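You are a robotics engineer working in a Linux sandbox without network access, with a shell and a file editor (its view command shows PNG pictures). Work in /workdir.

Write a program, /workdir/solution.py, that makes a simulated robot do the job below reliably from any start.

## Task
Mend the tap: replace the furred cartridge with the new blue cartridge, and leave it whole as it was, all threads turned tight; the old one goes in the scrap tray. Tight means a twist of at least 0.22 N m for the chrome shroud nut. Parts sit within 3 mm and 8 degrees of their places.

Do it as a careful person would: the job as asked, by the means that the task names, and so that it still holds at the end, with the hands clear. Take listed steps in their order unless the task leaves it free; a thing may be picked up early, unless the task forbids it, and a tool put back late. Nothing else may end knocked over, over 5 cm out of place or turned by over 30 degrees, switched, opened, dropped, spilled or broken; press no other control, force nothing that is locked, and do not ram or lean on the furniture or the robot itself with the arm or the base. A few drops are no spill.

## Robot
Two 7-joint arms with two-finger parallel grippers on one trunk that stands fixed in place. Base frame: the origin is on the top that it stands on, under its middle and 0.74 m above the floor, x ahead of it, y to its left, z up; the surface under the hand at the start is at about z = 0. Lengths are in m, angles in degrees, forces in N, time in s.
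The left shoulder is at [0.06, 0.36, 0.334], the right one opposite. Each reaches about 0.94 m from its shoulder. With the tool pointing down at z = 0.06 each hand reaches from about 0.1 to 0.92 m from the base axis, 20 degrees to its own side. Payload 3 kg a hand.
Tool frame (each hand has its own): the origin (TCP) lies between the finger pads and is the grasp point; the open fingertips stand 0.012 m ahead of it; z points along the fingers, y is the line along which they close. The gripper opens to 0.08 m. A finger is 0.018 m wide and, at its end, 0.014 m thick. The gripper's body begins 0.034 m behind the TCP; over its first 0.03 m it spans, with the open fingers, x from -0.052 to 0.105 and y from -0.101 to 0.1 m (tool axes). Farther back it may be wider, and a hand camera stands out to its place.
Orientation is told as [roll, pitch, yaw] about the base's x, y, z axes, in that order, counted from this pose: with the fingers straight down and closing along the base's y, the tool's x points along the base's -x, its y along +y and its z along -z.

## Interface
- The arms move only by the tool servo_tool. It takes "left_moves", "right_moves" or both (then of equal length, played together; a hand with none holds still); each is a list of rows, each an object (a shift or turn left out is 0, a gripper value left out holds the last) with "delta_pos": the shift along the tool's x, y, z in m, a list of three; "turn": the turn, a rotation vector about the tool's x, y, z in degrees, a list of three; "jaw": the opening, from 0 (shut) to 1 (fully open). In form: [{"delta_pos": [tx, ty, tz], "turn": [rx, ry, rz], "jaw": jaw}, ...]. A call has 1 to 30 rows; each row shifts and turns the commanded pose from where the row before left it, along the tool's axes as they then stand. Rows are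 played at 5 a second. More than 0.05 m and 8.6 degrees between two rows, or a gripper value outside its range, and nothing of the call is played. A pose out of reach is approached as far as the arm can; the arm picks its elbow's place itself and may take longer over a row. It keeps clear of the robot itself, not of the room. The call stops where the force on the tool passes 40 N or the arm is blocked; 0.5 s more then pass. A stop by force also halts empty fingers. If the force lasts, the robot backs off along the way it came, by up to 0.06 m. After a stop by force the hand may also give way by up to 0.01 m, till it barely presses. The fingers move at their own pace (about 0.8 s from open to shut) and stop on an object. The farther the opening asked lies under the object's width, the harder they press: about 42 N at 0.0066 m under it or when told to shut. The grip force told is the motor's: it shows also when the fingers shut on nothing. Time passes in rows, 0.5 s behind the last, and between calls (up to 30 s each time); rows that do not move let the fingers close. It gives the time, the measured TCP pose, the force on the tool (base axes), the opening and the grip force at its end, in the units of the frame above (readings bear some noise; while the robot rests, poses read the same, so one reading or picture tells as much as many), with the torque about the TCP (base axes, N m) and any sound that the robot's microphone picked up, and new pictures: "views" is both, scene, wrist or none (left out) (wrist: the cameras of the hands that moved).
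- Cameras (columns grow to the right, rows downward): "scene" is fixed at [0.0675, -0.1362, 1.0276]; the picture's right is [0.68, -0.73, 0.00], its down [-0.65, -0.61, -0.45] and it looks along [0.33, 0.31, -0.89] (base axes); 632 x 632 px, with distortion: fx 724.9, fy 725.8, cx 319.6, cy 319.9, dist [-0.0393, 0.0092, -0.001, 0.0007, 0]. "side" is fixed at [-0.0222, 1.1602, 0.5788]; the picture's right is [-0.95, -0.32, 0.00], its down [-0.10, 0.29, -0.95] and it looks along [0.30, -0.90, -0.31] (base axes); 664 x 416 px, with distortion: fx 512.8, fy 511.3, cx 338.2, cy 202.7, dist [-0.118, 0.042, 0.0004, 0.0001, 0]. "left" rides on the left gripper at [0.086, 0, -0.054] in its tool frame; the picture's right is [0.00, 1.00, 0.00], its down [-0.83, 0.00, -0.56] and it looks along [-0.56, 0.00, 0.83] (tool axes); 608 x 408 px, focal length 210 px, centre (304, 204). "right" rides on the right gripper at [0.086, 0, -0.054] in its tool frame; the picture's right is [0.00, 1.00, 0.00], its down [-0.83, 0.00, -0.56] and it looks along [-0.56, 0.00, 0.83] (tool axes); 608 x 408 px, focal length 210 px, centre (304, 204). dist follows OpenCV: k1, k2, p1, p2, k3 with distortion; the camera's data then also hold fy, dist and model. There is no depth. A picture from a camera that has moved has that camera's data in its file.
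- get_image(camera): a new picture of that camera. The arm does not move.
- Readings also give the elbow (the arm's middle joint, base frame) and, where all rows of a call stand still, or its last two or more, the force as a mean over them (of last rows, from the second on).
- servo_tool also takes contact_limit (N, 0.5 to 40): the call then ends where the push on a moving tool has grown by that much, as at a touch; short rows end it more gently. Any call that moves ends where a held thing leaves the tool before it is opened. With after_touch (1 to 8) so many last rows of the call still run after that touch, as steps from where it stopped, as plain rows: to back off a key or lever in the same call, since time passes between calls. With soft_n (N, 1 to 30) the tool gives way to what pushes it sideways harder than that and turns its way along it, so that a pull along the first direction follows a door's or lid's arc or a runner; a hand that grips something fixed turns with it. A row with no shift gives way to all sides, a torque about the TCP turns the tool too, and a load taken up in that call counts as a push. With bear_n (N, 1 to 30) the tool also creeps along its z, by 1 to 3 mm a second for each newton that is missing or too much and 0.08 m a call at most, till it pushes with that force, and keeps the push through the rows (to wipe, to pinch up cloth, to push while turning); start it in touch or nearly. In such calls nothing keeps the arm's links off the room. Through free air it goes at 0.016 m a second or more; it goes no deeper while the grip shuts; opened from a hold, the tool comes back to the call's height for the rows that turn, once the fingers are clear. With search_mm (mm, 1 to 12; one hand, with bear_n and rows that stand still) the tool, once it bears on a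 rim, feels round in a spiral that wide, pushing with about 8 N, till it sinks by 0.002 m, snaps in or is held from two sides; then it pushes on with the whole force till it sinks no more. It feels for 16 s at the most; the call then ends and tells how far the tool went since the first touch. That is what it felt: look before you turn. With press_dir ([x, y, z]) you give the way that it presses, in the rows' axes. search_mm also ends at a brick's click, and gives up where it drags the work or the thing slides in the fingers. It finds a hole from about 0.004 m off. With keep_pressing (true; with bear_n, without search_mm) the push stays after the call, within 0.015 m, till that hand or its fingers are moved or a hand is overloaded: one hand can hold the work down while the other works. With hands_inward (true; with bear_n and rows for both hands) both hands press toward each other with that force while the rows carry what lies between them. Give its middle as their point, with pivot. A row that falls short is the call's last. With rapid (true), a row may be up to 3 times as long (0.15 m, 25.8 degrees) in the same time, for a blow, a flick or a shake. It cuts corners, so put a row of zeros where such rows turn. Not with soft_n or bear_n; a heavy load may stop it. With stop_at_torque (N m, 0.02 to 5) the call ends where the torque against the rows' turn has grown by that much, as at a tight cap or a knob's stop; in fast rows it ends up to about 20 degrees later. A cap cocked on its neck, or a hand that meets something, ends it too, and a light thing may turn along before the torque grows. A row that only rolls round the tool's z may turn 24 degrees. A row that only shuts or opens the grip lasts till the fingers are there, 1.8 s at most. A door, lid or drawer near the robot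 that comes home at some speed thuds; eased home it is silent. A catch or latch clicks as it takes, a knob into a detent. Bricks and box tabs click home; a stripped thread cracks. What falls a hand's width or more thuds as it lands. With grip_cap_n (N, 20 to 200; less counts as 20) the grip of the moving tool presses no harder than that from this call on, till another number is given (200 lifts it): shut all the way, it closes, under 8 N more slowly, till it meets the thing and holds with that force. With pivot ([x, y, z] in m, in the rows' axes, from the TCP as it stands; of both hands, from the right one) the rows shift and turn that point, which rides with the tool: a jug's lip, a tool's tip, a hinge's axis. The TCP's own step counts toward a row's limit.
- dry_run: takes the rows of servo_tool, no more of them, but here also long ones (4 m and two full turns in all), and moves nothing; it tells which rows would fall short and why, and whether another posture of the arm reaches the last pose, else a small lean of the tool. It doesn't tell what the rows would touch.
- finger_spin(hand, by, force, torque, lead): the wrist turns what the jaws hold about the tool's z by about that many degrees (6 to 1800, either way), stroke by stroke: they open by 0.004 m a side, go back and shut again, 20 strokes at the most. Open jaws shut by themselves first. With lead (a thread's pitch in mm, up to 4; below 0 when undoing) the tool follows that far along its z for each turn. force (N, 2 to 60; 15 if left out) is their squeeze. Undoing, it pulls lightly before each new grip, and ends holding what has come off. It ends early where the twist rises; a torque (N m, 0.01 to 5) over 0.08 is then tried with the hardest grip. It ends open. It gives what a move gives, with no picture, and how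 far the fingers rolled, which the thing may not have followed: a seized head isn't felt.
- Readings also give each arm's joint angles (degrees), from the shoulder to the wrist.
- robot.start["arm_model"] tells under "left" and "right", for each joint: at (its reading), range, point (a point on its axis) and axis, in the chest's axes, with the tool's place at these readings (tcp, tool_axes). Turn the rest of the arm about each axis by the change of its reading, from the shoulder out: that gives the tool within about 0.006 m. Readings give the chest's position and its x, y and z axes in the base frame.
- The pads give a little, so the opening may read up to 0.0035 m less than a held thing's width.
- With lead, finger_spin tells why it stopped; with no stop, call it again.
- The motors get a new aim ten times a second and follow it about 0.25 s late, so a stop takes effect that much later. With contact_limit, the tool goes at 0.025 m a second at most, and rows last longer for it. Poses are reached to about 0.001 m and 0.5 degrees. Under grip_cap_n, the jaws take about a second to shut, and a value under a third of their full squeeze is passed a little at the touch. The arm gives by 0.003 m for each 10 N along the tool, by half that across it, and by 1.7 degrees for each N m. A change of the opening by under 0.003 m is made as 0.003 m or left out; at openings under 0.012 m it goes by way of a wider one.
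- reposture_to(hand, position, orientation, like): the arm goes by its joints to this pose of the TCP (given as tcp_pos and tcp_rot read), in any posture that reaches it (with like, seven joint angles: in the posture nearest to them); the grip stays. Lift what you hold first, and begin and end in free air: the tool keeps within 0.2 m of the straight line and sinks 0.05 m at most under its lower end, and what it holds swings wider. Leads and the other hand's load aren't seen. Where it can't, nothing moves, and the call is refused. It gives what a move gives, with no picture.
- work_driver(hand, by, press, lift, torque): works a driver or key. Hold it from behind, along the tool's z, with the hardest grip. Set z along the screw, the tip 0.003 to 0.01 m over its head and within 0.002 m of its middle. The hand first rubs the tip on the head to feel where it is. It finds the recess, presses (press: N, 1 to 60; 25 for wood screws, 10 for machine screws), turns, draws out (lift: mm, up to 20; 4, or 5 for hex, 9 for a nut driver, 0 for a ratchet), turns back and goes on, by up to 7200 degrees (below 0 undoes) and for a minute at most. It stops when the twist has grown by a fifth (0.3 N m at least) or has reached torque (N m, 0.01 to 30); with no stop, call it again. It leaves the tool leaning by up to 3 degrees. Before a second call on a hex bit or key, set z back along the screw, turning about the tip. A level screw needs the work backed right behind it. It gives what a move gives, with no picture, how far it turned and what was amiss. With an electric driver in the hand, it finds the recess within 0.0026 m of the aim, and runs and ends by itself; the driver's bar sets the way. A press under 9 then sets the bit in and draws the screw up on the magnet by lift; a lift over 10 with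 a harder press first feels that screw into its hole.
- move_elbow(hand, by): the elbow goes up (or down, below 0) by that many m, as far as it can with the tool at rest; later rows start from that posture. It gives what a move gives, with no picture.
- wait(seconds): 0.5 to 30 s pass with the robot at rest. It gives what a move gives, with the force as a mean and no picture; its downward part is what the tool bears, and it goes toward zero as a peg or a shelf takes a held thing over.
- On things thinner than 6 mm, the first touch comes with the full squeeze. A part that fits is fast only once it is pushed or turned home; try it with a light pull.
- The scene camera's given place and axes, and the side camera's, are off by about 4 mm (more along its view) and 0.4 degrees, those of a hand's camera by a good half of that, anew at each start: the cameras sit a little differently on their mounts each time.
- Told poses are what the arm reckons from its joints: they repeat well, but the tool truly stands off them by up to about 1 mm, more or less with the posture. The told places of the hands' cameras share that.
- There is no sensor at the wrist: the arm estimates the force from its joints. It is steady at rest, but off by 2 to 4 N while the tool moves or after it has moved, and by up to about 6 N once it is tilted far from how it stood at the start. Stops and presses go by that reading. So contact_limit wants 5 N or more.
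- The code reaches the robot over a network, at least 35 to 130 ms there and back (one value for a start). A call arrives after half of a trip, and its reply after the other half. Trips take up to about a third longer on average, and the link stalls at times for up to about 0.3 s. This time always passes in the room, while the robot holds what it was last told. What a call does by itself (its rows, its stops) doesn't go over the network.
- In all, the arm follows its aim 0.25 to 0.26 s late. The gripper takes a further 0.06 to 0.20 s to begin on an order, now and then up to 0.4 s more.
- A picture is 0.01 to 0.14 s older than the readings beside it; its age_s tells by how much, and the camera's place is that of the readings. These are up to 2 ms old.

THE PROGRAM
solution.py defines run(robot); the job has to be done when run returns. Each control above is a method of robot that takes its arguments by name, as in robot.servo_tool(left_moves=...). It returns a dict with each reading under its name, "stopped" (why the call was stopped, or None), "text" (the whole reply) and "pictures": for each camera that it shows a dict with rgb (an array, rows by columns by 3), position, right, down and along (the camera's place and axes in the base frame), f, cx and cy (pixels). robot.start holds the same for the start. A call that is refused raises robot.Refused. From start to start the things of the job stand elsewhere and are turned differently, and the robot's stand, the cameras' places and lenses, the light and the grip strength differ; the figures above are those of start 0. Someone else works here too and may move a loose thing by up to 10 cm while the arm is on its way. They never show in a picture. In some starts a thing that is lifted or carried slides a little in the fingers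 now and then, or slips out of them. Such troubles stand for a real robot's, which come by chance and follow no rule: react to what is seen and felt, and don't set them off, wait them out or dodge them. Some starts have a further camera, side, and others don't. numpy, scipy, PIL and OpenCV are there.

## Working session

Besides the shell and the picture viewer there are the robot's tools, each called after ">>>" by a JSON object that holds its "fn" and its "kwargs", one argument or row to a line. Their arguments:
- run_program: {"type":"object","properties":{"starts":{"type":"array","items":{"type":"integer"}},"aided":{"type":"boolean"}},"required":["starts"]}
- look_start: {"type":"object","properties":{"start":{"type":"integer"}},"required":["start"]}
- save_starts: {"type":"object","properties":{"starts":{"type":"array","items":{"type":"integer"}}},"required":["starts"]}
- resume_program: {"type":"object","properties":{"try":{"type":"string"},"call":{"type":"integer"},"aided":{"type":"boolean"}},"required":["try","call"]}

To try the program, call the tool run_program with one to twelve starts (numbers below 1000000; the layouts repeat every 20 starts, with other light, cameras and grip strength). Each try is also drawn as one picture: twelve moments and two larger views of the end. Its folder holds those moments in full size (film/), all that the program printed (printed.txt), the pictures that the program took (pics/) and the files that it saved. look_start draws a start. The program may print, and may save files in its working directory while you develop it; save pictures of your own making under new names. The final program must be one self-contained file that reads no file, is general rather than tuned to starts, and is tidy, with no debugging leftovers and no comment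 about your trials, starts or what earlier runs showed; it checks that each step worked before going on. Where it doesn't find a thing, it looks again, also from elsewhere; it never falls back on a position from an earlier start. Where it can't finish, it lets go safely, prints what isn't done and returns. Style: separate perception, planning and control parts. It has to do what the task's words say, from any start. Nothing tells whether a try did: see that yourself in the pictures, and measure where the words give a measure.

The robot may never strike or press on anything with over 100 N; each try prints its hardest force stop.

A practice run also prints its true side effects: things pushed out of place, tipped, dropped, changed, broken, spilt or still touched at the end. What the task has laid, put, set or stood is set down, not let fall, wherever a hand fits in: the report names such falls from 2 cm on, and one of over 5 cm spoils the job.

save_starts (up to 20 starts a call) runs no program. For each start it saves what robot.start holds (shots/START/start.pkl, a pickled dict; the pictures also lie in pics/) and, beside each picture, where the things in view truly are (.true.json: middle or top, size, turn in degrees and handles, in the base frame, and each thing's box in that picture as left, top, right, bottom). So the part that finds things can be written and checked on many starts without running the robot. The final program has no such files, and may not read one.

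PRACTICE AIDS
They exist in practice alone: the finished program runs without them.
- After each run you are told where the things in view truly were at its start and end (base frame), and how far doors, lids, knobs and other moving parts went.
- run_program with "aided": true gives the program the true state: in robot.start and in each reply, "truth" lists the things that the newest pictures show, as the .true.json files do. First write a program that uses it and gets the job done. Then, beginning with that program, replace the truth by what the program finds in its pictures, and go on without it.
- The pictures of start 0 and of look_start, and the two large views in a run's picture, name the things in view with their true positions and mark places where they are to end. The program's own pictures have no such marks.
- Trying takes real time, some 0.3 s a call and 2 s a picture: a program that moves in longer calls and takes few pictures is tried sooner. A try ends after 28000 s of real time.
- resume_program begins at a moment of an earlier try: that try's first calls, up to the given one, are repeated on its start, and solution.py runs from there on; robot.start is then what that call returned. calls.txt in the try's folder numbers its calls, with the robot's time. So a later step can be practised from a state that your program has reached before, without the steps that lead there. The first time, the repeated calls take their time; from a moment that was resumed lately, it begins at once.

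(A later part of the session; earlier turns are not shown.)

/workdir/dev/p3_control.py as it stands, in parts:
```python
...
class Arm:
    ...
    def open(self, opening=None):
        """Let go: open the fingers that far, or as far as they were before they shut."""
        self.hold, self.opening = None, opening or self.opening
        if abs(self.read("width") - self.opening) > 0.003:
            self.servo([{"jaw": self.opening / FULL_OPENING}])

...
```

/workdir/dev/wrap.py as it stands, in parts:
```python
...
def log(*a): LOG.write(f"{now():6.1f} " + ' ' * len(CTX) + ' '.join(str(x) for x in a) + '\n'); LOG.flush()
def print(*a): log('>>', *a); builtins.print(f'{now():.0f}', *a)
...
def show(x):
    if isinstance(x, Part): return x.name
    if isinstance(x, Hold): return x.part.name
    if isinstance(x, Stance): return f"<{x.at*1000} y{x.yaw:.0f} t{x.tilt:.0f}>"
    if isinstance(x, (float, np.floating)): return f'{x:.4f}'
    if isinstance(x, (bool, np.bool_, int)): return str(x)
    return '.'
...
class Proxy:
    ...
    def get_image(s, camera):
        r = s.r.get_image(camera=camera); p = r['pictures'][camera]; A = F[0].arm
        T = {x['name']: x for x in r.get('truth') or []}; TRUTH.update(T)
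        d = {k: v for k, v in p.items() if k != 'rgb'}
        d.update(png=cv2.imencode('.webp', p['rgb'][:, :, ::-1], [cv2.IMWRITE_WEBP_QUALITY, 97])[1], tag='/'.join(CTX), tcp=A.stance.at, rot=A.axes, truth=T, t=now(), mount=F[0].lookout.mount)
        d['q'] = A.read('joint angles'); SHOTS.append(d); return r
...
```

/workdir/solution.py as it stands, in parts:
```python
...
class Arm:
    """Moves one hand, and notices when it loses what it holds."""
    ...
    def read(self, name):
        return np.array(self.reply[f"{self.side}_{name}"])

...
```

View /workdir/runs/063_start251/film/03_149s.png

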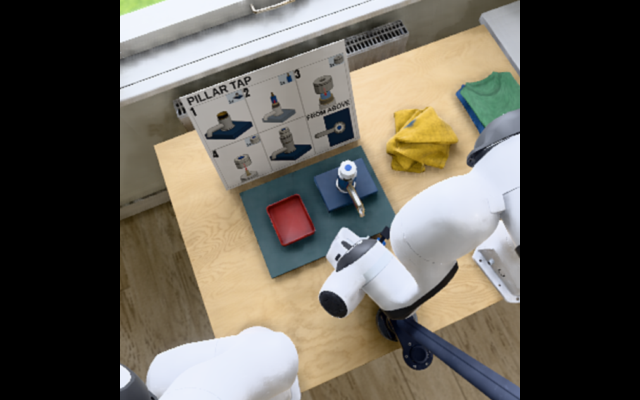

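```bash
cd /workdir; sed -n 420,700p dev/p3_control.py
```

```text
        self.layout.lay(hold.part, pose)
        for _ in range(4):
            arm.rise(stance.at[2] + HOVER)
            view = self.lookout.view(ALL_ROWS)
            rests = find_again(hold.part, [view], pose) is not None
            if rests or not self.lookout.clings(hold, view):
                return rests
            arm.rock(touch)
        raise Mishap(f"the {hold.part.name} clings to a finger")

    def park(self):
        arm, part = self.arm, self.arm.hold.part
        stances = (stance for _, tilt in resting_tilts(arm.hold)
                   for stance, _ in islice(plan_parking(arm.hold, tilt, self.layout, arm.aim.yaw), 15))
        stance = arm.first_in_reach(stances, self.layout.heights())
        if stance is None:
            raise Mishap(f"there is no room for the {part.name}")
        if not self.set_down(stance):
            raise Mishap(f"the {part.name} didn't stay where it was set down")

    def rake(self, part, pose):
        """Lower the open fingers round a cramped part's top, and push it into the open with one of them."""
        arm, heights = self.arm, self.layout.heights()
        for start, end, freed in islice(plan_rakes(part, pose, self.layout), 40):
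            if arm.reaches([start, end], heights):
                break
        else:
            raise Cramped(f"the {part.name} can't be taken where it is")
        arm.open(RAKE_OPENING)
        arm.travel(start.shifted(0.025 * UP), heights)
        arm.reach_round(part, start)
        if arm.go(end, step=0.005, contact_limit=10):
            self.layout.lay(part, freed)
        else:
            arm.barred.append(start)
        arm.rise(start.at[2] + HOVER)

    def move(self, part, pose, views):
        """Set the loose part down on a free spot, nearer to upright if need be; tells whether there was a way."""
        heights, yaw = self.layout.heights(), grip_yaw(part, pose, views)
        for grasp, parkings in plan_moves(part, pose, self.layout, yaw):
            for stance, following in islice(parkings, 8):
                if self.arm.reaches([grasp, stance, following], heights):
                    self.take_loose(part, pose, views, grasp)
                    self.set_down(stance)
                    self.turned[part] += stance.yaw - grasp.yaw
                    return True
                if not self.arm.reaches([grasp], heights):
                    break
        return False

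    def make_room(self, part, pose):
        """Take away a neighbour of the cramped part, or else push the part itself free."""
        for other in self.layout.parts_near(pose.centre, PARKING_GAP - 0.005):
            if other not in (part, OLD) and self.move(other, *self.lookout.locate(other)):
                return
        self.rake(part, pose)

    def make_ready(self, part):
        """Get the part upright where the hand can take it from above; gives its pose, views and that grasp."""
        for _ in range(6):
            pose, views = self.lookout.locate(part)
            if part in self.layout.stack:
                return pose, views, None
            if pose.lean < 10:
                heights = self.layout.heights(without=part)
                grasps = plan_grasps(part, pose, heights, grip_yaw(part, pose, views), tilts=[0])
                grasp = self.arm.first_in_reach(grasps, heights)
                if grasp:
                    return pose, views, grasp
            if not self.move(part, pose, views):
                self.make_room(part, pose)
        raise Mishap(f"the {part.name} doesn't get upright")

    # ---- work on the tap

    def regrip(self, gripped, z, turn):
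        """Let go of the nut, which was gripped in that stance, and wind the hand back for the next stroke.

        Half a turn swings an off-centre hand across the nut's axis, so the axis lies midway.
        """
        arm = self.arm
        axis = at_height((gripped.at + arm.stance.at) / 2, z)
        yaw = mid_yaw(axis) + turn
        yaw += wrap(arm.stance.yaw - yaw, NUT_LOBE)
        arm.open()
        arm.roll(yaw - arm.aim.yaw)
        arm.resync()
        arm.go(Stance(axis, yaw))

    def unscrew(self):
        """Turn the gripped nut back, half a turn a stroke, until it follows a light pull."""
        arm, gripped, z = self.arm, self.arm.stance, self.arm.aim.at[2]
        for _ in range(12):
            if not arm.roll(180, THREAD_PITCH / 2):
                raise Mishap("the shroud nut doesn't turn")
            if arm.pulls_free():
                return
            z += THREAD_PITCH / 2
            self.regrip(gripped, z, -90)
            arm.shut_on(NUT_HOLD)
            gripped = arm.stance
        raise Mishap("the shroud nut doesn't come free")

    def seat(self, yaw):
        """Lower the held part onto the tap, feeling for its place if it lands on a rim."""
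        arm, layout, hold, part = self.arm, self.layout, self.arm.hold, self.arm.hold.part
        goal = Stance(at_height(layout.tap, part.seat + part.proud) - attitude(yaw, 0) @ hold.offset, yaw)
        arm.travel(goal.at_height(self.over_tap(part)), layout.heights())
        if not arm.feel_down(goal.at[2], 0.004):
            raise Mishap(f"the {part.name} finds nothing to rest on")
        if arm.height > goal.at[2] + 0.0025:
            arm.servo([{}] * 10, bear_n=9, search_mm=4)
            arm.resync()
        excess = arm.height - goal.at[2]
        if excess > 0.0025:
            slide = fit_slide(part, self.lookout.view(ALL_ROWS), hold.pose(arm.stance).centre)
            if excess > slide + 0.003:
                raise Mishap(f"the {part.name} doesn't go onto the tap")
        arm.open()
        layout.mount(part)
        arm.rise(SAFE_HEIGHT)

    def touch_top(self):
        """Rest the fingertips on the tap's top part, astride the spindle; gives how far it stands proud."""
        arm, layout = self.arm, self.layout
        goal = Stance(at_height(layout.tap, layout.stack[-1].shoulder + FINGER_TIP), mid_yaw(layout.tap))
        arm.open(0.02)
        arm.travel(goal.shifted(0.03 * UP), layout.heights())
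        if not arm.feel_down(goal.at[2], 0.005):
            part = layout.stack.pop()
            raise Mishap(f"the {part.name} isn't on the tap")
        return arm.height - goal.at[2]

    def wring(self, idle):
        """Turn on in small steps; tells whether the twist got to TIGHT and stayed there."""
        arm, firm = self.arm, 0
        while firm < 2 and arm.aim.yaw > mid_yaw(arm.aim.at) - 145 and arm.roll(-2):
            firm = firm + 1 if arm.read("wrist_torque")[2] - idle > TIGHT else 0
        return firm == 2

    # ---- the steps

    def get_ready(self):
        self.left.rise(LEFT_REST.at[2])
        self.arm.rise(SURVEY_HEIGHT)
        if not self.left.go(LEFT_REST):
            raise Mishap("the left hand doesn't get out of the way")
        self.left.reposture(LEFT_POSTURE)
        self.first_lobe = self.lookout.get_bearings()

    def take_off(self, part):
        self.lookout.survey()
        pose, views = self.lookout.locate(part)
        if part in self.layout.stack:
            self.take_from_tap(part, pose, views)
            yaw = self.arm.aim.yaw
            self.park()
            self.turned[part] += self.arm.aim.yaw - yaw
            return
        with suppress(Cramped):             # there will be more room by the time it is needed
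            self.make_ready(part)
        if part in self.layout.stack:
            raise Mishap(f"the {part.name} is back on the tap")

    def scrap(self):
        arm, layout = self.arm, self.layout
        self.lookout.survey()
        self.lookout.sight_tray()
        pose, views = self.lookout.locate(OLD)
        if OLD in layout.stack:
            self.take_from_tap(OLD, pose, views)
        else:
            heights = layout.heights(without=OLD)
            grasp = arm.first_in_reach(plan_any_grasps(OLD, pose, heights, mid_yaw(pose.centre)), heights)
            if grasp is None and layout.in_tray(OLD):
                return
            if grasp is None:
                self.make_room(OLD, pose)
                raise Mishap("the furred cartridge had to be freed first")
            self.take_loose(OLD, pose, views, grasp)
        stance = arm.first_in_reach(plan_scrapping(arm.hold, layout), layout.heights())
        if stance is None:
            raise Mishap("the tray is out of reach")
        if not self.set_down(stance):
            self.lookout.locate(OLD)
        self.lookout.sight_tray()
        if not layout.in_tray(OLD):
            raise Mishap("the furred cartridge isn't in the tray")

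    def put_on(self, part):
        arm, yaw = self.arm, mid_yaw(self.layout.tap)
        if not self.layout.set_aside(part):
            self.make_ready(part)           # it may be caught on the tap and hide it
        if self.layout.set_aside(part):
            self.lookout.sight_tap()
        pose, views, grasp = self.make_ready(part)
        if grasp is None:
            self.take_from_tap(part, pose, views)
        else:
            self.take_loose(part, pose, views, grasp)
        if part is HEAD:
            lobe = 360 / HEAD.lobes
            turned = self.turned[HEAD] + wrap(lobe_yaw(HEAD, views, pose) - self.first_lobe - self.turned[HEAD], lobe)
            yaw = unwound(arm.aim.yaw - turned, self.layout.tap)
            yaw -= lobe * np.trunc((yaw - mid_yaw(self.layout.tap)) / 150)
        self.seat(yaw)
        self.turned[part] = 0.0
        if self.touch_top() > part.proud + 0.0025:
            raise Mishap(f"the {part.name} stands proud")

    def tighten(self):
        """Screw the nut down, half a turn a stroke, until two strokes running end tight."""
        arm = self.arm
        pose, views = self.lookout.sight_tap()
        start = Stance(at_height(pose.centre, NUT.seat + NUT.proud + 0.006), grip_yaw(NUT, pose, views, 90))
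        arm.open(NUT_HOLD.opening)
        arm.travel(start.shifted(HOVER * UP), self.layout.heights())
        arm.reach_round(NUT, start)
        was_tight = False
        for _ in range(13):
            idle = arm.read("wrist_torque")[2]
            arm.shut_on(NUT_HOLD)
            gripped = arm.stance
            tight = not arm.roll(-180, -THREAD_PITCH, 6.0, stop_at_torque=0.35) and self.wring(idle)
            if tight and was_tight and gripped.yaw - arm.stance.yaw < 40:
                break
            was_tight = tight
            self.regrip(gripped, start.at[2], 90)
        else:
            raise Mishap("the shroud nut doesn't get tight")
        twist = arm.read("wrist_torque")[2] - idle
        arm.open()
        arm.rise(SAFE_HEIGHT)
        if self.touch_top() > 0.0025:
            raise Mishap("the shroud nut is tight before it is home")
        print(f"The shroud nut took a twist of {twist:.2f} N m.")

    def press_head(self):
        arm = self.arm
        self.touch_top()
        for _ in range(12):
            if not arm.servo([{"delta_pos": [0, 0, 0.0015]}, {}]) or "snap" in arm.reply["text"]:
                break
        snapped = "snap" in arm.reply["text"]
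        arm.resync()
        arm.rise(SAFE_HEIGHT)
        if not snapped and self.touch_top() > 0.0008:
            raise Mishap("the head doesn't snap home")

    def look_over(self):
        self.lookout.sight_tap()
        self.lookout.survey()
        self.lookout.locate(OLD)
        if not self.layout.in_tray(OLD):
            self.scrap()
        self.arm.rise(SAFE_HEIGHT)

    def recover(self):
        """Let go of what is fast, set down what is loose, get clear, and see how things lie."""
        arm = self.arm
        self.lookout.swing = wrap(self.lookout.swing + 25, 80)
        self.lookout.mishap_at = arm.stance.at
        with suppress(Mishap):
            if arm.hold is None:
                arm.open()
            arm.rise(SAFE_HEIGHT, step=0.01)
            if arm.hold:
                self.park()
        if arm.hold:
            with suppress(Mishap):
                arm.feel_down(0.0, 0.0)
        with suppress(Mishap):
            arm.open()
            arm.rise(SAFE_HEIGHT)
            self.lookout.review()
            arm.rise(SAFE_HEIGHT)

    def attempt(self, step):
        for _ in range(ATTEMPTS):
            try:
```

```bash
cd /workdir/dev; cat mk.sh; echo ----; cat wrap.py; echo ----; cat lg.sh; echo ----; cat res.sh; echo ---; cat py; echo ---; cat ed.py; ls; cat ../runs/063_start251/pics/000_scene.json
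```

```text
#!/bin/bash
# mk.sh [extra files]: builds ../solution.py
cd /workdir/dev
{ cat p0_head.py; echo; cat p1_perception.py; echo; cat p2_planning.py; echo; cat p3_control.py; for f in "$@"; do cat $f; done; } > ../solution.py
python3 -c "import ast;ast.parse(open('/workdir/solution.py').read())" && wc -l ../solution.py
----


# ---------------- dev wrapper ----------------
import pickle, builtins, traceback, time, functools
np.set_printoptions(precision=1, suppress=True, linewidth=200)
LOG = open('log.txt', 'w'); SHOTS = []; TRUTH = {}; CTX = []; F = [None]
NAMES = {HEAD: 'white tap head', NUT: 'chrome shroud nut', OLD: 'furred cartridge', NEW: 'blue cartridge'}
def now(): return F[0].arm.reply['t'] if F[0] else 0
def log(*a): LOG.write(f"{now():6.1f} " + ' ' * len(CTX) + ' '.join(str(x) for x in a) + '\n'); LOG.flush()
def print(*a): log('>>', *a); builtins.print(f'{now():.0f}', *a)
def err(part, pose):
    x = TRUTH.get(NAMES.get(part))
    s = f"{part.name} at {pose.centre*1000} lean {pose.lean:.0f} score {pose.score:.2f}"
    return s + (f" err {(pose.centre - x['centre'])*1000} tilt {x['tilt']}" if x else '')
def show(x):
    if isinstance(x, Part): return x.name
    if isinstance(x, Hold): return x.part.name
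    if isinstance(x, Stance): return f"<{x.at*1000} y{x.yaw:.0f} t{x.tilt:.0f}>"
    if isinstance(x, (float, np.floating)): return f'{x:.4f}'
    if isinstance(x, (bool, np.bool_, int)): return str(x)
    return '.'
def trace(cls, name, pre=False, post=True):
    f = getattr(cls, name)
    def g(self, *a, **k):
        head = name + '(' + ','.join(show(x) for x in a) + ')'
        if pre: log(head)
        CTX.append(head)
        try: r = f(self, *a, **k)
        finally: CTX.pop()
        if post:
            A = F[0].arm
            log(head, '->', show(r), show(A.stance), 'w', round(float(A.read('width')) * 1000, 1), 'F', A.read('contact_force'), 'Tz', A.read('wrist_torque')[2])
        return r
    setattr(cls, name, g)
for n in 'take_off scrap put_on tighten press_head look_over move make_room rake recover set_down seat unscrew take_loose take_from_tap'.split(): trace(Fitter, n, True, False)
for n in 'survey sight_tap sight_tray examine examine_tap locate clings get_bearings'.split(): trace(Lookout, n, False, False)
for n in 'touch_top wring'.split(): trace(Fitter, n)
for n in 'feel_down shut_on roll rock'.split(): trace(Arm, n)
def spy(name, fmt):
    f = globals()[name]
    def g(*a, **k):
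        t = time.process_time(); r = f(*a, **k); s = fmt(r, *a)
        if s: log(name, CTX[-1].split('(')[0] if CTX else '', s, f'[{time.process_time()-t:.1f}s]' * (time.process_time() - t > 1))
        return r
    globals()[name] = g
def tap_err(p):
    x = TRUTH.get('pillar tap body')
    return (p - np.array(x['centre']) - 0.0275 * direction(x['yaw'] + 90.))[:2] * 1000 if x else ''
spy('fit_on_tap', lambda r, part, views, *a: len(views) > 1 and (err(part, r) if part is not BORE else f'bore {r.score:.2f} err {tap_err(r.centre)}'))
spy('fit_loose', lambda r, part, *a: (not CTX or 'examine(' not in CTX[-1] or part.name in CTX[-1] or r[0].score > 0.25) and err(part, r[0]) + ' next ' + str([(round(x.lean), round(x.score, 2)) for x in r[1:3]]))
spy('fit_again', lambda r, part, *a: err(part, r))
spy('fit_askew', lambda r, part, v, p: 0 < p.score < r.score - 0.05 and err(part, r))
spy('fit_perched', lambda r, part, *a: err(part, r))
spy('fit_slide', lambda r, part, v, c: f"{r:.4f} true {c[2] - TRUTH[NAMES[part]]['centre'][2] if NAMES[part] in TRUTH else ''}")
spy('lobe_yaw', lambda r, *a: f"{a[0].name} err {wrap(r - TRUTH.get(NAMES[a[0]], {}).get('yaw', 0) - 180 / a[0].lobes, 360 / a[0].lobes)}")
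spy('calibrate', lambda r, *a: f"{r[0]*1000} err {tap_err(r[1])}")
spy('find_rectangle', lambda r, v, c, size, h: 'None' if r is None else size == TRAY_SIZE and 'scrap tray' in TRUTH and f"tray err {(r.centre - TRUTH['scrap tray']['centre'])[:2]*1000} {wrap(r.yaw - TRUTH['scrap tray']['yaw'], 180):.0f}")
GOALS = ['']
_reaches = Arm.reaches
def reaches(self, goals, heights): GOALS[0] = ''.join(show(g) for g in [self.aim] + goals); return _reaches(self, goals, heights)
Arm.reaches = reaches
class Proxy:
    def __init__(s, robot): s.r = robot; s.start = robot.start; s.Refused = robot.Refused; s.no = 0
    def __getattr__(s, k): return getattr(s.r, k)
    def get_image(s, camera):
        r = s.r.get_image(camera=camera); p = r['pictures'][camera]; A = F[0].arm
        T = {x['name']: x for x in r.get('truth') or []}; TRUTH.update(T)
        d = {k: v for k, v in p.items() if k != 'rgb'}
        d.update(png=cv2.imencode('.webp', p['rgb'][:, :, ::-1], [cv2.IMWRITE_WEBP_QUALITY, 97])[1], tag='/'.join(CTX), tcp=A.stance.at, rot=A.axes, truth=T, t=now(), mount=F[0].lookout.mount)
        d['q'] = A.read('joint angles'); SHOTS.append(d); return r
    def reposture_to(s, **k):
        h = k['hand']; q = np.array(F[0].arm.reply[h + '_joint angles']); r = s.r.reposture_to(**k); log('reposture', h, q, '->', np.array(r[h + '_joint angles']), r['stopped']); return r
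    def dry_run(s, **k):
        r = s.r.dry_run(**k)
        if 'every row is in reach' not in r['text']: log('dry', GOALS[0], r['text'][28:130].replace('\n', ' '))
        return r
    def servo_tool(s, **k):
        r = s.r.servo_tool(**k)
        n = [x[:130] for x in r['text'].split('\n') if not x.startswith(('left_', 'right_', 'chest', 't:', 'stops so')) and 'joints allow' not in x and not ('as much as was asked' in x and k.get('contact_limit') != 10)]
        if n and not (k.get('contact_limit') == 6 and len(n) == 1 and r['stopped'] and 'left the' not in r['text']): log('note', np.array(r['right_tcp_pos']) * 1000, n)
        return r
FAULTS = {}
def run(robot):
    try:
        F[0] = Fitter(Proxy(robot))
        if 'inject' in globals(): inject(F[0])
        F[0].mend()
    except SystemError: pass
    except Exception: builtins.print(traceback.format_exc()[-900:]); log(traceback.format_exc())
    finally:
        pickle.dump(SHOTS, open('shots.pkl', 'wb')); log('pictures', len(SHOTS), 'cpu', round(time.process_time()))
----
#!/bin/bash
# lg.sh run t0 t1
awk -v a=$2 -v b=$3 '$1>=a && $1<=b' /workdir/runs/$1/log.txt | grep -v "roll(\|fit_again survey\|tray err\|lobe_yaw\|recover()" | awk '/ dry /{n++; if(n%8!=1) next} {print}' | sed -E 's/ +/ /g; s/\[ /[/g; s/ next .*//; s/ Tz .*//; s/shroud nut/NUT/g; s/blue cartridge/NEW/g; s/furred cartridge/OLD/g' | cut -c1-${4:-150}
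----
#!/bin/bash
# res.sh run tapx tapy "stack" first_step [extra]: builds a program that goes on from the middle of a run
cd /workdir/dev
M=$(python3 -c "import pickle;print(pickle.load(open('/workdir/runs/$1/shots.pkl','rb'))[-1]['mount'].round(6).tolist())")
cat > x8.py <<E2
_attempt = Fitter.attempt; _n = [0]
def attempt(self, step):
    _n[0] += 1
    if _n[0] == 1:
        K = self.lookout; K.mount = np.array($M); self.first_lobe = 0.0
        self.arm.opening = float(self.arm.read('width')); self.arm.rise(SURVEY_HEIGHT)
        views = K.look_at(np.array([$2 - 0.03, $3 + 0.095, 0.012]), SURVEY_HEIGHT, (-105, -15, 75))
        board = find_rectangle(views, board_colour, BOARD_SIZE, BOARD_TOP)
        K.layout = Layout(board, find_rectangle(views, tray_colour, TRAY_SIZE, 0.03), np.array([$2, $3, 0.0]), find_plain(views, board), [$4])
        $6
    return _n[0] <= $5 or _attempt(self, step)
Fitter.attempt = attempt
E2
./mk.sh wrap.py x8.py
---
#!/bin/bash
cd /workdir/dev; PYTHONPATH=/workdir/dev:$PYTHONPATH exec python3 "$@"
---
class E:
    def __init__(s,f): s.f='/workdir/dev/'+f; s.s=open(s.f).read()
    def __enter__(s): return s
    def __exit__(s,t,*a):
        if t is None: open(s.f,'w').write(s.s)
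    def sub(s,a,b):
        assert s.s.count(a)==1,(s.s.count(a),a); s.s=s.s.replace(a,b)
    def cut(s,a,b,new):
        assert s.s.count(a)==1,(s.s.count(a),a); i=s.s.index(a); j=s.s.index(b,i+1); s.s=s.s[:i]+new+s.s[j:]
b1.py
b2.py
base1.py
brief.py
data.py
drop.py
drop2.py
dry.pkl
e1.py
e10.py
e11.py
e12.py
e13.py
e14.py
e15.py
e2.py
e3.py
e4.py
e5.py
e6.py
e7.py
e8.py
e9.py
ed.py
ends.py
first_views.pkl
fit0.py
keep
lg.sh
lib0.py
mk.sh
mont.py
mounts.pkl
off.py
p0_head.py
p1_perception.py
p2_planning.py
p3_control.py
per.py
py
res.sh
stop1.py
sumlog.py
t1.py
t2.py
t3.py
t4.py
t5.py
t6.py
t7.py
t8.py
tz.sh
u1.py
u10.py
u11.py
u12.py
u13.py
u14.py
u15.py
u2.py
u20.py
u21.py
u22.py
u23.py
u3.py
u4.py
u5.py
u6.py
u7.py
u8.py
u9.py
view.py
w1.py
w10.py
w11.py
w12.py
w2.py
w3.py
w4.py
w5.py
w6.py
w7.py
w8.py
w9.py
wrap.py
x1.py
x2.py
x3.py
x4.py
x5.py
x6.py
x7.py
x8.py
x9.py
{"position": [0.0658, 0.1685, 1.0448], "right": [-0.3855, -0.9227, 0.0], "down": [-0.8797, 0.3675, -0.3017], "along": [0.2784, -0.1163, -0.9534], "f": 611.5, "cx": 319.6, "cy": 319.9, "fy": 612.2, "dist": [-0.0393, 0.0092, -0.001, 0.0007, 0], "model": "radial", "age_s": 0.093}
```

```bash
cd /workdir/dev; cp ../solution.py keep/solution_062_063.py; cat > y1.py <<'E'


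_reach_round = Arm.reach_round; _met = [0]
def reach_round(self, part, stance):
    log('reach_round from', show(self.stance), 'to', show(stance), 'F0', self.read('contact_force'), 'T0', self.read('wrist_torque') * 100, 'q', self.read('joint angles'), 'elbow', self.read('elbow') * 1000)
    try: _reach_round(self, part, stance)
    except Mishap:
        log('MET at', show(self.stance), 'F', self.read('contact_force'), 'T(cNm)', self.read('wrist_torque') * 100, 'q', self.read('joint angles'), 'elbow', self.read('elbow') * 1000, repr(self.reply['stopped']), repr(self.reply['text'][:300]))
        for cam in ('scene', 'side', 'right'):
            try:
                p = self.robot.r.get_image(camera=cam)['pictures'][cam]
                cv2.imwrite(f'met{_met[0]}_{cam}.png', p['rgb'][:, :, ::-1])
            except Exception as e: log('no', cam)
        _met[0] += 1
        if _met[0] >= 4: raise SystemError
        raise
    log('reached', show(self.stance), 'F', self.read('contact_force'))
Arm.reach_round = reach_round
E
./mk.sh wrap.py y1.py
```

```text
1753 ../solution.py
```

>>> {"fn": "run_program", "kwargs": {
  "starts": [251],
  "aided": true
}}

```text
start 251: the program ran to its end; ended at 1340 s after 730 calls; force stops 0; side effects: none; picture: runs/064_start251/film.png
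truly, at the start (base frame, m): blue cartridge middle [0.173, 0.065, 0.014], turned -91.0 degrees; chrome shroud nut middle [0.385, -0.03, 0.104], turned -90.0 degrees; white tap head middle [0.385, -0.03, 0.137], turned -90.0 degrees; scrap top [0.351, 0.149, 0.016], turned -178.0 degrees; pillar tap leaflet middle [0.604, 0.076, 0.133], turned -90.0 degrees; yellow t-shirt middle [0.437, -0.295, 0.022], its own corners (two of the hem, then the upper outer ends) [[0.386, -0.318, 0.003], [0.441, -0.289, 0.002], [0.469, -0.357, 0.001], [0.393, -0.18, 0.002]], the middle of its top edge [0.482, -0.26, 0.002], 22% lying open; pillar tap body middle [0.357, -0.03, 0.057], turned -90.0 degrees
truly, at the end (base frame, m): blue cartridge middle [0.386, -0.03, 0.108], turned 170.0 degrees; chrome shroud nut middle [0.385, -0.03, 0.104], turned -8.0 degrees; white tap head middle [0.385, -0.03, 0.137], turned -91.0 degrees; furred cartridge middle [0.352, 0.148, 0.046], turned -75.0 degrees; scrap top [0.351, 0.149, 0.016], turned -178.0 degrees; scrap tray middle [0.351, 0.149, 0.023], turned -178.0 degrees; tap parts board middle [0.355, 0.065, 0.006], turned -90.0 degrees; pillar tap body middle [0.357, -0.03, 0.057], turned -90.0 degrees; pillar tap leaflet middle [0.604, 0.076, 0.133], turned -90.0 degrees
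149 Trying again: the blue cartridge slipped out of the fingers.
518 Trying again: the blue cartridge slipped out of the fingers.
708 Trying again: the blue cartridge isn't to be found.
929 Trying again: the blue cartridge slipped out of the fingers.
1232 The shroud nut took a twist of 1.58 N m.
1340 The tap is mended.
```

```bash
cd /workdir/dev; ./mk.sh; md5sum ../solution.py keep/solution_062_063.py; ./lg.sh 064_start251 40 330 260 | head -120
```

```text
1644 ../solution.py
416d0fd8119ae832c6f4de4f775e2e1e  ../solution.py
416d0fd8119ae832c6f4de4f775e2e1e  keep/solution_062_063.py
 40.0 calibrate get_bearings [-1.8 2.1 1.5 5.9 -2.8 -4.2] err [0.3 0.2] 
 54.1 fit_loose locate NEW at [408.1 -35.3 47.9] lean 90 score 0.08 err [235.1 -100.3 33.9] tilt 90
 69.7 fit_loose locate NEW at [343.3 45.9 25.9] lean 90 score 0.05 err [170.3 -19.1 11.9] tilt 90
 86.2 fit_loose locate NEW at [172.9 65.4 13.9] lean 90 score 0.49 err [-0.1 0.4 -0.1] tilt 90
 97.4 fit_loose examine NEW at [172.8 65.6 13.9] lean 90 score 0.56 err [-0.2 0.6 -0.1] tilt 90
 97.4 move(NEW,.,.)
 97.4 take_loose(NEW,.,.,<[175.8 65.5 14. ] y178 t0>)
 106.1 fit_again take_loose NEW at [173.3 65.3 13.9] lean 90 score 0.47 err [0.3 0.3 -0.1] tilt 90 
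 106.1 fit_again take_loose NEW at [173.3 65.3 13.9] lean 90 score 0.47 err [0.3 0.3 -0.1] tilt 90 
 106.1 fit_again take_loose NEW at [172.8 65.5 13.9] lean 90 score 0.53 err [-0.2 0.5 -0.1] tilt 90 
 106.1 reach_round from <[175.4 64.7 74.3] y178 t-0> to <[175.8 65.4 14. ] y178 t0> F0 [-1.8 -1.4 1.4] T0 [42. -5. -2.] q [63.4 14.1 10. 148.1 -7.7 18.2 -98. ] elbow [117. -214.1 621.1]
 109.8 reached <[176.2 65.2 14.7] y178 t-0> F [-2.7 0.3 0.9]
 111.0 shut_on(NEW) -> . <[176.2 65.2 14.7] y178 t-0> w 26.3 F [-2.9 0.4 1.2]
 112.8 set_down(<[172.6 56.4 14. ] y148 t0>)
 119.7 feel_down(0.0140,0.0140) -> True <[172.3 56.6 14.8] y148 t-0> w 26.3 F [-3.1 -0.3 2.2]
 122.1 fit_again set_down NEW at [169.2 58.3 13.2] lean 90 score 0.55 err [0.2 -0.7 -0.8] tilt 90 
 122.1 fit_again set_down NEW at [169.2 58.3 13.2] lean 90 score 0.55 err [0.2 -0.7 -0.8] tilt 90 
 122.1 fit_again set_down NEW at [169.2 58.3 13.2] lean 90 score 0.55 err [0.2 -0.7 -0.8] tilt 90 
 130.8 fit_loose examine NEW at [169.2 58.9 13.9] lean 90 score 0.59 err [0.2 -0.1 -0.1] tilt 90
 130.8 move(NEW,.,.)
 130.8 dry <[169.6 78.1 113. ] y60 t0><[171.8 57.3 16.9] y-32 t-30><[179.1 -19.5 29.9] y88 t48><[179.2 -16.5 37.5] y108 t0> row 6, 7, 8, 9, 10, 11, 12, 13 (row 6: the arm would meet the robot's body; short by 0.003 m and 15.0
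 130.8 take_loose(NEW,.,.,<[171.8 57.3 16.8] y148 t45>)
 139.3 fit_again take_loose NEW at [169.3 58.8 13.9] lean 90 score 0.63 err [0.3 -0.2 -0.1] tilt 90 
 139.3 fit_again take_loose NEW at [169.3 58.8 13.9] lean 90 score 0.63 err [0.3 -0.2 -0.1] tilt 90 
 139.3 fit_again take_loose NEW at [169.3 58.8 13.9] lean 90 score 0.60 err [0.3 -0.2 -0.1] tilt 90 
 139.3 reach_round from <[171.9 57.4 76.8] y148 t45> to <[171.8 57.2 16.8] y148 t45> F0 [-1.7 -0.3 -0.9] T0 [43. -17. 18.] q [52. 28.5 36.3 130.7 -57.9 72. -16.3] elbow [149.9 -164.8 579.9]
 142.8 reached <[171.3 57.4 17.1] y148 t45> F [-2. -1.2 -0.1]
 144.0 shut_on(NEW) -> . <[171.6 57.2 17.3] y148 t45> w 26.6 F [-2.9 0. -1.1]
 145.9 set_down(<[182. -33.9 29.9] y148 t-33>)
 145.9 note [178.9 -5.7 137.4] ['heard: thud', 'stopped in row 13 (right hand): the held thing left the tool; the commanded pose is now the measured one']
 149.0 >> Trying again: the NEW slipped out of the fingers.
 170.3 fit_loose locate NEW at [210.9 -58. 13.9] lean 90 score 0.46 err [-0.1 -0. -1.1] tilt 88
 174.8 reposture right [17.9 -50.9 44.4 142.1 33.3 80.9 22.2] -> [71.7 -34.4 2.3 144.5 1.4 69.6 51.4] None
 186.3 fit_loose examine NEW at [210.4 -58.1 13.9] lean 90 score 0.47 err [-0.6 -0.1 -1.1] tilt 88
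 186.3 move(NEW,.,.)
 186.3 take_loose(NEW,.,.,<[204.1 -68.3 20.5] y3 t15>)
 197.8 fit_again take_loose NEW at [211.4 -58.4 13.9] lean 90 score 0.51 err [0.4 -0.4 -1.1] tilt 88 
 197.8 fit_again take_loose NEW at [211.4 -58.4 13.9] lean 90 score 0.51 err [0.4 -0.4 -1.1] tilt 88 
 197.8 fit_again take_loose NEW at [210.5 -58.1 13.9] lean 90 score 0.46 err [-0.5 -0.1 -1.1] tilt 88 
 197.8 reach_round from <[203.9 -68.5 80.5] y4 t15> to <[204.3 -68.4 20.5] y3 t15> F0 [-1.9 2.4 3.4] T0 [17. -30. 10.] q [68.7 1.8 -6.1 162.5 30.5 26.7 30.4] elbow [102.1 -278. 647.1]
 201.3 reached <[203.4 -68.3 21. ] y4 t15> F [-2.5 -0.8 0.5]
 203.3 shut_on(NEW) -> . <[203.5 -68.3 21. ] y4 t15> w 42.5 F [-2.4 -0.7 0.5]
 205.1 set_down(<[172.3 -30.6 20.5] y-12 t15>)
 211.6 feel_down(0.0205,0.0140) -> True <[171.5 -29.9 20.5] y-12 t15> w 42.5 F [-1.6 -1.5 2.9]
 214.4 fit_again set_down NEW at [184.5 -25.5 13.4] lean 90 score 0.21 err [3.5 -3.5 -0.6] tilt 90 
 214.4 fit_again set_down NEW at [181.2 -21.8 13.4] lean 90 score 0.52 err [0.2 0.2 -0.6] tilt 90 
 214.4 fit_again clings NEW at [179.1 -40.7 73.5] lean 90 score -0.34 err [-1.9 -18.7 59.5] tilt 90 
 214.4 fit_again clings NEW at [179.1 -25.5 73.6] lean 90 score -0.29 err [-1.9 -3.5 59.6] tilt 90 
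 214.4 fit_again clings NEW at [181.2 -21.8 13.4] lean 90 score 0.52 err [0.2 0.2 -0.6] tilt 90 
 224.7 fit_loose examine NEW at [180.8 -21.5 13.9] lean 90 score 0.46 err [-0.2 0.5 -0.1] tilt 90
 224.7 move(NEW,.,.)
 224.7 take_loose(NEW,.,.,<[178.5 -23.5 16.6] y222 t-23>)
 231.2 fit_again take_loose NEW at [179.5 -23. 13.9] lean 90 score 0.47 err [-1.5 -1. -0.1] tilt 90 
 231.2 fit_again take_loose NEW at [179.5 -23. 13.9] lean 90 score 0.47 err [-1.5 -1. -0.1] tilt 90 
 231.2 fit_again take_loose NEW at [181. -21.4 13.9] lean 90 score 0.43 err [-0. 0.6 -0.1] tilt 90 
 231.2 reach_round from <[178.7 -23.5 76.6] y222 t-23> to <[178.8 -23.4 16.6] y222 t-23> F0 [-1.3 0.9 2.9] T0 [10. -13. 25.] q [89.2 11.1 -20.6 148.6 20.2 44.2 -171.3] elbow [91. -224.1 629.1]
 234.9 reached <[178.7 -23.3 17.7] y222 t-23> F [-1.1 0.2 1.2]
 236.1 shut_on(NEW) -> . <[178.7 -23.3 17.8] y222 t-23> w 26.6 F [-1.2 0.4 1.5]
 237.9 set_down(<[178.3 -37.8 29.9] y102 t55>)
 247.7 feel_down(0.0299,0.0140) -> True <[178.8 -37.3 30.3] y102 t55> w 26.6 F [-2.8 0.4 0.4]
 250.2 fit_again set_down NEW at [177.2 -30.5 29.7] lean 0 score 0.70 err [0.2 0.5 -0.3] tilt 0 
 250.2 fit_again set_down NEW at [177.2 -30.5 29.7] lean 0 score 0.70 err [0.2 0.5 -0.3] tilt 0 
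 250.2 fit_again clings NEW at [186.3 -41.1 91.4] lean 12 score -0.14 err [9.3 -10.1 61.4] tilt 0 
 250.2 fit_again clings NEW at [170.8 -41.3 91.4] lean 12 score -0.12 err [-6.2 -10.3 61.4] tilt 0 
 250.2 fit_again clings NEW at [177.2 -30.5 29.7] lean 0 score 0.70 err [0.2 0.5 -0.3] tilt 0 
 259.1 fit_loose examine NEW at [177.3 -30.9 30. ] lean 0 score 0.54 err [0.3 0.1 0. ] tilt 0
 259.1 take_off(head)
 285.8 fit_on_tap sight_tap head at [384.7 -29.9 136.5] lean 0 score 0.61 err [-0.3 0.1 -0.5] tilt 0 
 285.8 take_from_tap(head,.,.)
 291.9 reach_round from <[384.5 -29.4 198.1] y91 t-0> to <[384.7 -29.9 138.5] y90 t0> F0 [-1.1 -1.7 1.2] T0 [40. -11. -11.] q [49.4 -2.2 -3.8 143.3 -0.2 38.9 -45. ] elbow [110.2 -309.9 653. ]
 295.1 reached <[384.7 -29.9 138. ] y91 t-0> F [-1.1 -0.9 2.4]
 296.8 shut_on(head) -> . <[385.2 -29.9 138.2] y91 t-0> w 42.2 F [-0.3 -1.9 2.1]
 296.8 note [384.8 -30.5 174.8] ['heard: pop']
 300.2 set_down(<[188. 49. 16.5] y31 t0>)
 308.1 feel_down(0.0165,0.0140) -> True <[188.6 50.1 15.9] y30 t-0> w 42.2 F [-3.9 -1.1 1.3]
 311.0 fit_again set_down head at [188. 50.2 14.5] lean 0 score 0.59 err [-0. 0.2 -0.5] tilt 0 
 311.0 fit_again set_down head at [188. 50.2 14.5] lean 0 score 0.59 err [-0. 0.2 -0.5] tilt 0 
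 311.0 fit_again set_down head at [188. 50.2 14.5] lean 0 score 0.59 err [-0. 0.2 -0.5] tilt 0 
 311.0 take_off(NUT)
```

```bash
cd /workdir; cat > solution.py <<'E'
import numpy as np, cv2
def run(robot):
    s = robot.start
    print(s['text'][:1200])
    for cam in ('scene', 'side', 'right'):
        try:
            p = robot.get_image(camera=cam)['pictures'][cam]
            cv2.imwrite(f'met_{cam}.png', p['rgb'][:, :, ::-1])
        except Exception as e: print('no', cam)
E
```

```text
(no output)
```

>>> {"fn": "resume_program", "kwargs": {
  "try": "063_start251",
  "call": 81,
  "aided": true
}}

```text
start 251: the program ran to its end; ended at 149 s after 3 calls; force stops 0; side effects: tp board is still touched; picture: runs/065_start251/film.png
truly, at the start (base frame, m): blue cartridge middle [0.173, 0.065, 0.014], turned -91.0 degrees; chrome shroud nut middle [0.385, -0.03, 0.104], turned -90.0 degrees; white tap head middle [0.385, -0.03, 0.137], turned -90.0 degrees; scrap top [0.351, 0.149, 0.016], turned -178.0 degrees; pillar tap leaflet middle [0.604, 0.076, 0.133], turned -90.0 degrees; yellow t-shirt middle [0.437, -0.295, 0.022], its own corners (two of the hem, then the upper outer ends) [[0.386, -0.318, 0.003], [0.441, -0.289, 0.002], [0.469, -0.357, 0.001], [0.393, -0.18, 0.002]], the middle of its top edge [0.482, -0.26, 0.002], 22% lying open; pillar tap body middle [0.357, -0.03, 0.057], turned -90.0 degrees
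truly, at the end (base frame, m): blue cartridge middle [0.188, -0.032, 0.014], turned -151.0 degrees; chrome shroud nut middle [0.385, -0.03, 0.104], turned -90.0 degrees; white tap head middle [0.385, -0.03, 0.137], turned -90.0 degrees; scrap top [0.351, 0.149, 0.016], turned -178.0 degrees; pillar tap body middle [0.357, -0.03, 0.057], turned -90.0 degrees; tap parts board middle [0.355, 0.065, 0.006], turned -90.0 degrees; scrap tray middle [0.351, 0.149, 0.023], turned -178.0 degrees; yellow t-shirt middle [0.437, -0.295, 0.022], its own corners (two of the hem, then the upper outer ends) [[0.386, -0.318, 0.003], [0.441, -0.289, 0.002], [0.469, -0.357, 0.001], [0.393, -0.18, 0.002]], the middle of its top edge [0.482, -0.26, 0.002], 22% lying open; pillar tap leaflet middle [0.604, 0.076, 0.133], turned -90.0 degrees
t: 148.7
left_tcp_pos: [0.3301, 0.8197, 0.4493]
left_tcp_rot: [0.3, -0.2, 49.8]
left_contact_force: [0.0, 0.8, 0.3]
left_wrist_torque: [-0.08, 0.0, 0.02]
left_width: 0.0799
left_gripper_force: 0.0
left_joint angles: [13.1, -15.2, -65.3, 107.4, -14.3, 79.2, 1.1]
left_elbow: [0.0291, 0.4441, 0.648]
right_tcp_pos: [0.1899, -0.0336, 0.0241]
right_tcp_rot: [-0.2, 45.0, 118.7]
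right_contact_force: [-4.9, -0.2, 0.6]
right_wrist_torque: [0.35, -0.19, 0.4]
right_width: 0.0462
right_gripper_force: 0.0
right_joint angles: [75.9, 26.9, 3.3, 137.4, -33.8, 58.6, -10.3]
right_elbow: [0.1079, -0.1488, 0.579]
right joints allow a turn about the tool's z of: [130.0, -210.0]
chest position: [-0.0001, -0.0, 0.334]
chest axes: [[1.0, 0.0, 0.0], [0.0, 1.0, 0.0], [0.0, 0.0, 1.0]]
stopped in row 12 (right hand): the force on the tool changed by as much as was asked; the commanded pose now lies on the row's line, as far along as the tool got
```

```bash
cd /workdir/dev; ./mk.sh; ls -t ../runs | head -2; ls ../runs/$(ls -t ../runs | head -1)
```

```text
1644 ../solution.py
065_start251
064_start251
calls.txt
film
film.png
met_right.png
met_scene.png
met_side.png
pics
printed.txt
solution.py
```

```bash
cd /workdir; python3 -c "
from PIL import Image
a=[Image.open(f'runs/065_start251/met_{c}.png') for c in ('scene','side','right')]
W=Image.new('RGB',(1400,900));W.paste(a[0],(0,0));W.paste(a[1],(650,0));W.paste(a[2],(650,430));W.save('v/met81.png')"; cat dev/p0_head.py; sed -n 1,120p dev/p1_perception.py
```

```text
"""Mend the tap: head off, shroud nut off, furred cartridge into the scrap tray,
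blue cartridge in, nut tight, head pressed home.

The right hand does the work and finds everything with its own camera.
Lengths are in metres, angles in degrees, places in the base frame.
"""
from collections import defaultdict
from contextlib import suppress
from dataclasses import dataclass, field, replace
from functools import cache
from itertools import islice, product

import cv2
import numpy as np
from scipy.optimize import least_squares
from scipy.spatial.transform import Rotation

# ======================================================================
# Geometry and the sizes of things
# ======================================================================

UP = np.array([0.0, 0.0, 1.0])
EAST, NORTH = np.eye(3)[:2]

BOARD_SIZE, BOARD_TOP = (0.26, 0.38), 0.012
PLATE_SIZE, PLATE_TOP = (0.11, 0.15), 0.034        # the tap's foot
SPOUT_SIZE, SPOUT_TOP = (0.108, 0.02), 0.083
TRAY_SIZE, TRAY_FLOOR, TRAY_RIM = (0.12, 0.10), 0.016, 0.034
TAP_RADIUS, TAP_TOP = 0.026, 0.151
THREAD_PITCH = 0.0015


def unit(v):
    return v / np.maximum(np.linalg.norm(v, axis=-1, keepdims=True), 1e-9)


def wrap(angle, period=360.0):
    return (angle + period / 2) % period - period / 2


def heading(v):
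    return np.degrees(np.arctan2(v[..., 1], v[..., 0]))


def direction(yaw):
    a = np.radians(yaw)
    return np.stack([np.cos(a), np.sin(a), np.zeros_like(a)], -1)


def apart(p, q):
    """Distance as seen from above."""
    return np.hypot(p[..., 0] - q[..., 0], p[..., 1] - q[..., 1])


def at_height(p, z):
    p = np.array(p, float)
    p[..., 2] = z
    return p


def grid(*axes):
    return np.stack(np.meshgrid(*axes, indexing="ij"), -1).reshape(-1, len(axes))


def square_of_points(centre, reach, step):
    side = np.arange(-reach, reach + 1e-9, step)
    return centre + grid(side, side, [0.0])


CELL = 0.003
MAP = grid(-0.1 + CELL * np.arange(300), -0.5 + CELL * np.arange(400), [0.0]).reshape(300, 400, 3)


def on_map(cells, points):
    """What the cells of a map of the table hold under these points."""
    index = np.rint((points[..., :2] - MAP[0, 0, :2]) / CELL).astype(int)
    return cells[index[..., 0].clip(0, len(MAP) - 1), index[..., 1].clip(0, MAP.shape[1] - 1)]


@dataclass(frozen=True)
class Pose:
    """Where a round part is: its middle, the way its top points, and how well that fits the pictures."""
    centre: np.ndarray
    axis: np.ndarray = field(default_factory=UP.copy)
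    score: float = 0.0

    @property
    def lean(self):
        return float(np.degrees(np.arccos(np.clip(self.axis[2], -1, 1))))


@dataclass(frozen=True)
class Rectangle:
    centre: np.ndarray
    yaw: float
    size: tuple

    def local(self, p):
        return (p - self.centre) @ direction(self.yaw + np.array([0.0, 90.0])).T

    def outside(self, p):
        """How far p lies outside, seen from above; negative inside."""
        return (np.abs(self.local(p)) - np.array(self.size) / 2).max(-1)


# ======================================================================
# Perception
# ======================================================================

ROWS_ABOVE_FINGERS, ALL_ROWS = 255, 378
LIKENESS, CERTAINTY = 0.3, 0.34           # the scores at which a part counts as seen, and as seen beyond doubt
WOOD = np.array([200.0, 171.0, 127.0])    # the table's colour in plain light
NEAR_TABLE = grid(np.arange(0.05, 0.53, 0.006), np.arange(-0.41, 0.52, 0.006), [0.0])[None]


def to_hsv(rgb):
    return np.moveaxis(cv2.cvtColor(rgb / 255, cv2.COLOR_RGB2HSV), -1, 0)


def board_colour(h, s, v):
    return (h > 150) & (h < 208) & (s > 0.12) & (v < 0.75)


def table_colour(h, s, v):
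    return (h > 15) & (h < 65) & (s > 0.12) & (s < 0.58) & (v > 0.4)


def tray_colour(h, s, v):
    return ((h > 325) | (h < 16)) & (s > 0.42) & (v > 0.15)


def blue_colour(h, s, v):
    return (h > 200) & (h < 235) & (s > 0.55) & (v > 0.2)


def furred_colour(h, s, v):
    return s < 0.48


def cap_colour(h, s, v):
    return (h > 195) & (h < 290) & (s > 0.2)


def white_colour(h, s, v):
    return (s < 0.25) & (v > 0.42)


def chrome_colour(h, s, v):
    return (s < 0.27) | (v < 0.15)


def any_colour(h, s, v):
    return np.ones_like(h, bool)


class View:
    """A picture of the hand camera. Only its upper rows count: the hand hides the rest."""

    def __init__(self, picture, mount, rows=ROWS_ABOVE_FINGERS):
        self.rgb = np.array(picture["rgb"], np.float32)
        self.rows = rows
        self.focal = float(picture["f"])
        self.middle = np.array([picture["cx"], picture["cy"]], np.float32)
        self.told_place = np.array(picture["position"], float)
        self.told_axes = np.array([picture["right"], picture["down"], picture["along"]], float)
        self.remount(mount)
        self.rgb *= self.balance()
        self.hsv = to_hsv(cv2.GaussianBlur(self.rgb[:rows], (0, 0), 0.8))
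        self._edges = {}

    def remount(self, mount):
        """Correct the told camera pose by a shift and a turn in the camera's own axes."""
        self.place = self.told_place + mount[:3] @ self.told_axes
        self.axes = Rotation.from_rotvec(mount[3:]).as_matrix() @ self.told_axes

    def balance(self):
        """The gains that take out the picture's colour cast and dimness, as judged by the table's wood."""
        pixels = self.sample(self.rgb[:ROWS_ABOVE_FINGERS], self.project(NEAR_TABLE))
        h, s, v = to_hsv(pixels)
        wood = pixels[(h > 20) & (h < 55) & (s > 0.22) & (s < 0.58) & (v > 0.25) & (v < 0.99)]
        if len(wood) < 300:
            return 1.0
        green = wood[:, 1:2]
        return WOOD / np.median(wood / green, 0) / np.clip(np.median(green), WOOD[1] / 1.5, WOOD[1])

    def project(self, points):
        q = (points - self.place.astype(points.dtype)) @ self.axes.T.astype(points.dtype)
        return q[..., :2] / np.maximum(q[..., 2:], 1e-3) * self.focal + self.middle

    def shows(self, points, border=0):
        u, v = np.moveaxis(self.project(points), -1, 0)
        return (u > border) & (u < self.rgb.shape[1] - border) & (v > border) & (v < self.rows - border)

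    @staticmethod
    def sample(image, pixels):
        """The image's values at a table of pixels; zero beyond its border."""
        pixels = np.ascontiguousarray(pixels, np.float32)
        return np.concatenate([cv2.remap(image, pixels[i:i + 30000], None, cv2.INTER_LINEAR)
                               for i in range(0, len(pixels), 30000)])

    def coloured(self, colour, points):
        """How much each of a table of points has that colour, from 0 to 1."""
        return self.sample(colour(*self.hsv).astype(np.float32), self.project(points))

    def edges(self, blur):
        """Each pixel's edge direction as a doubled-angle vector, about 1 long on any clear edge."""
        if blur not in self._edges:
            tone = cv2.GaussianBlur(np.log(self.rgb[:self.rows] + 25), (0, 0), 0.7)
            gx, gy = cv2.Sobel(tone, -1, 1, 0, scale=1 / 8), cv2.Sobel(tone, -1, 0, 1, scale=1 / 8)
            xx, yy, xy = (gx * gx).mean(2), (gy * gy).mean(2), (gx * gy).mean(2)
            ridge = cv2.dilate(xx + yy, np.ones((3, 3))) + 0.03 ** 2
            vectors = np.dstack([yy - xx, -2 * xy]) / ridge[..., None]
            self._edges[blur] = cv2.GaussianBlur(vectors, (0, 0), blur) * np.float32(np.hypot(1, blur))
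        return self._edges[blur]

    def along_edges(self, points, tangents, weights, blur):
        """For each row of points: how well the curve through them follows the picture's edges."""
        pixels = self.project(points)
        x, y = np.moveaxis(self.project(points + np.float32(1e-3) * tangents) - pixels, -1, 0)
        length = np.hypot(x, y) + 1e-9
        edge = self.sample(self.edges(blur), pixels)
        agreement = (edge[..., 0] * (x * x - y * y) + edge[..., 1] * 2 * x * y) / length
        return (agreement * weights).sum(1) / ((length * weights).sum(1) + 1e-9)
```

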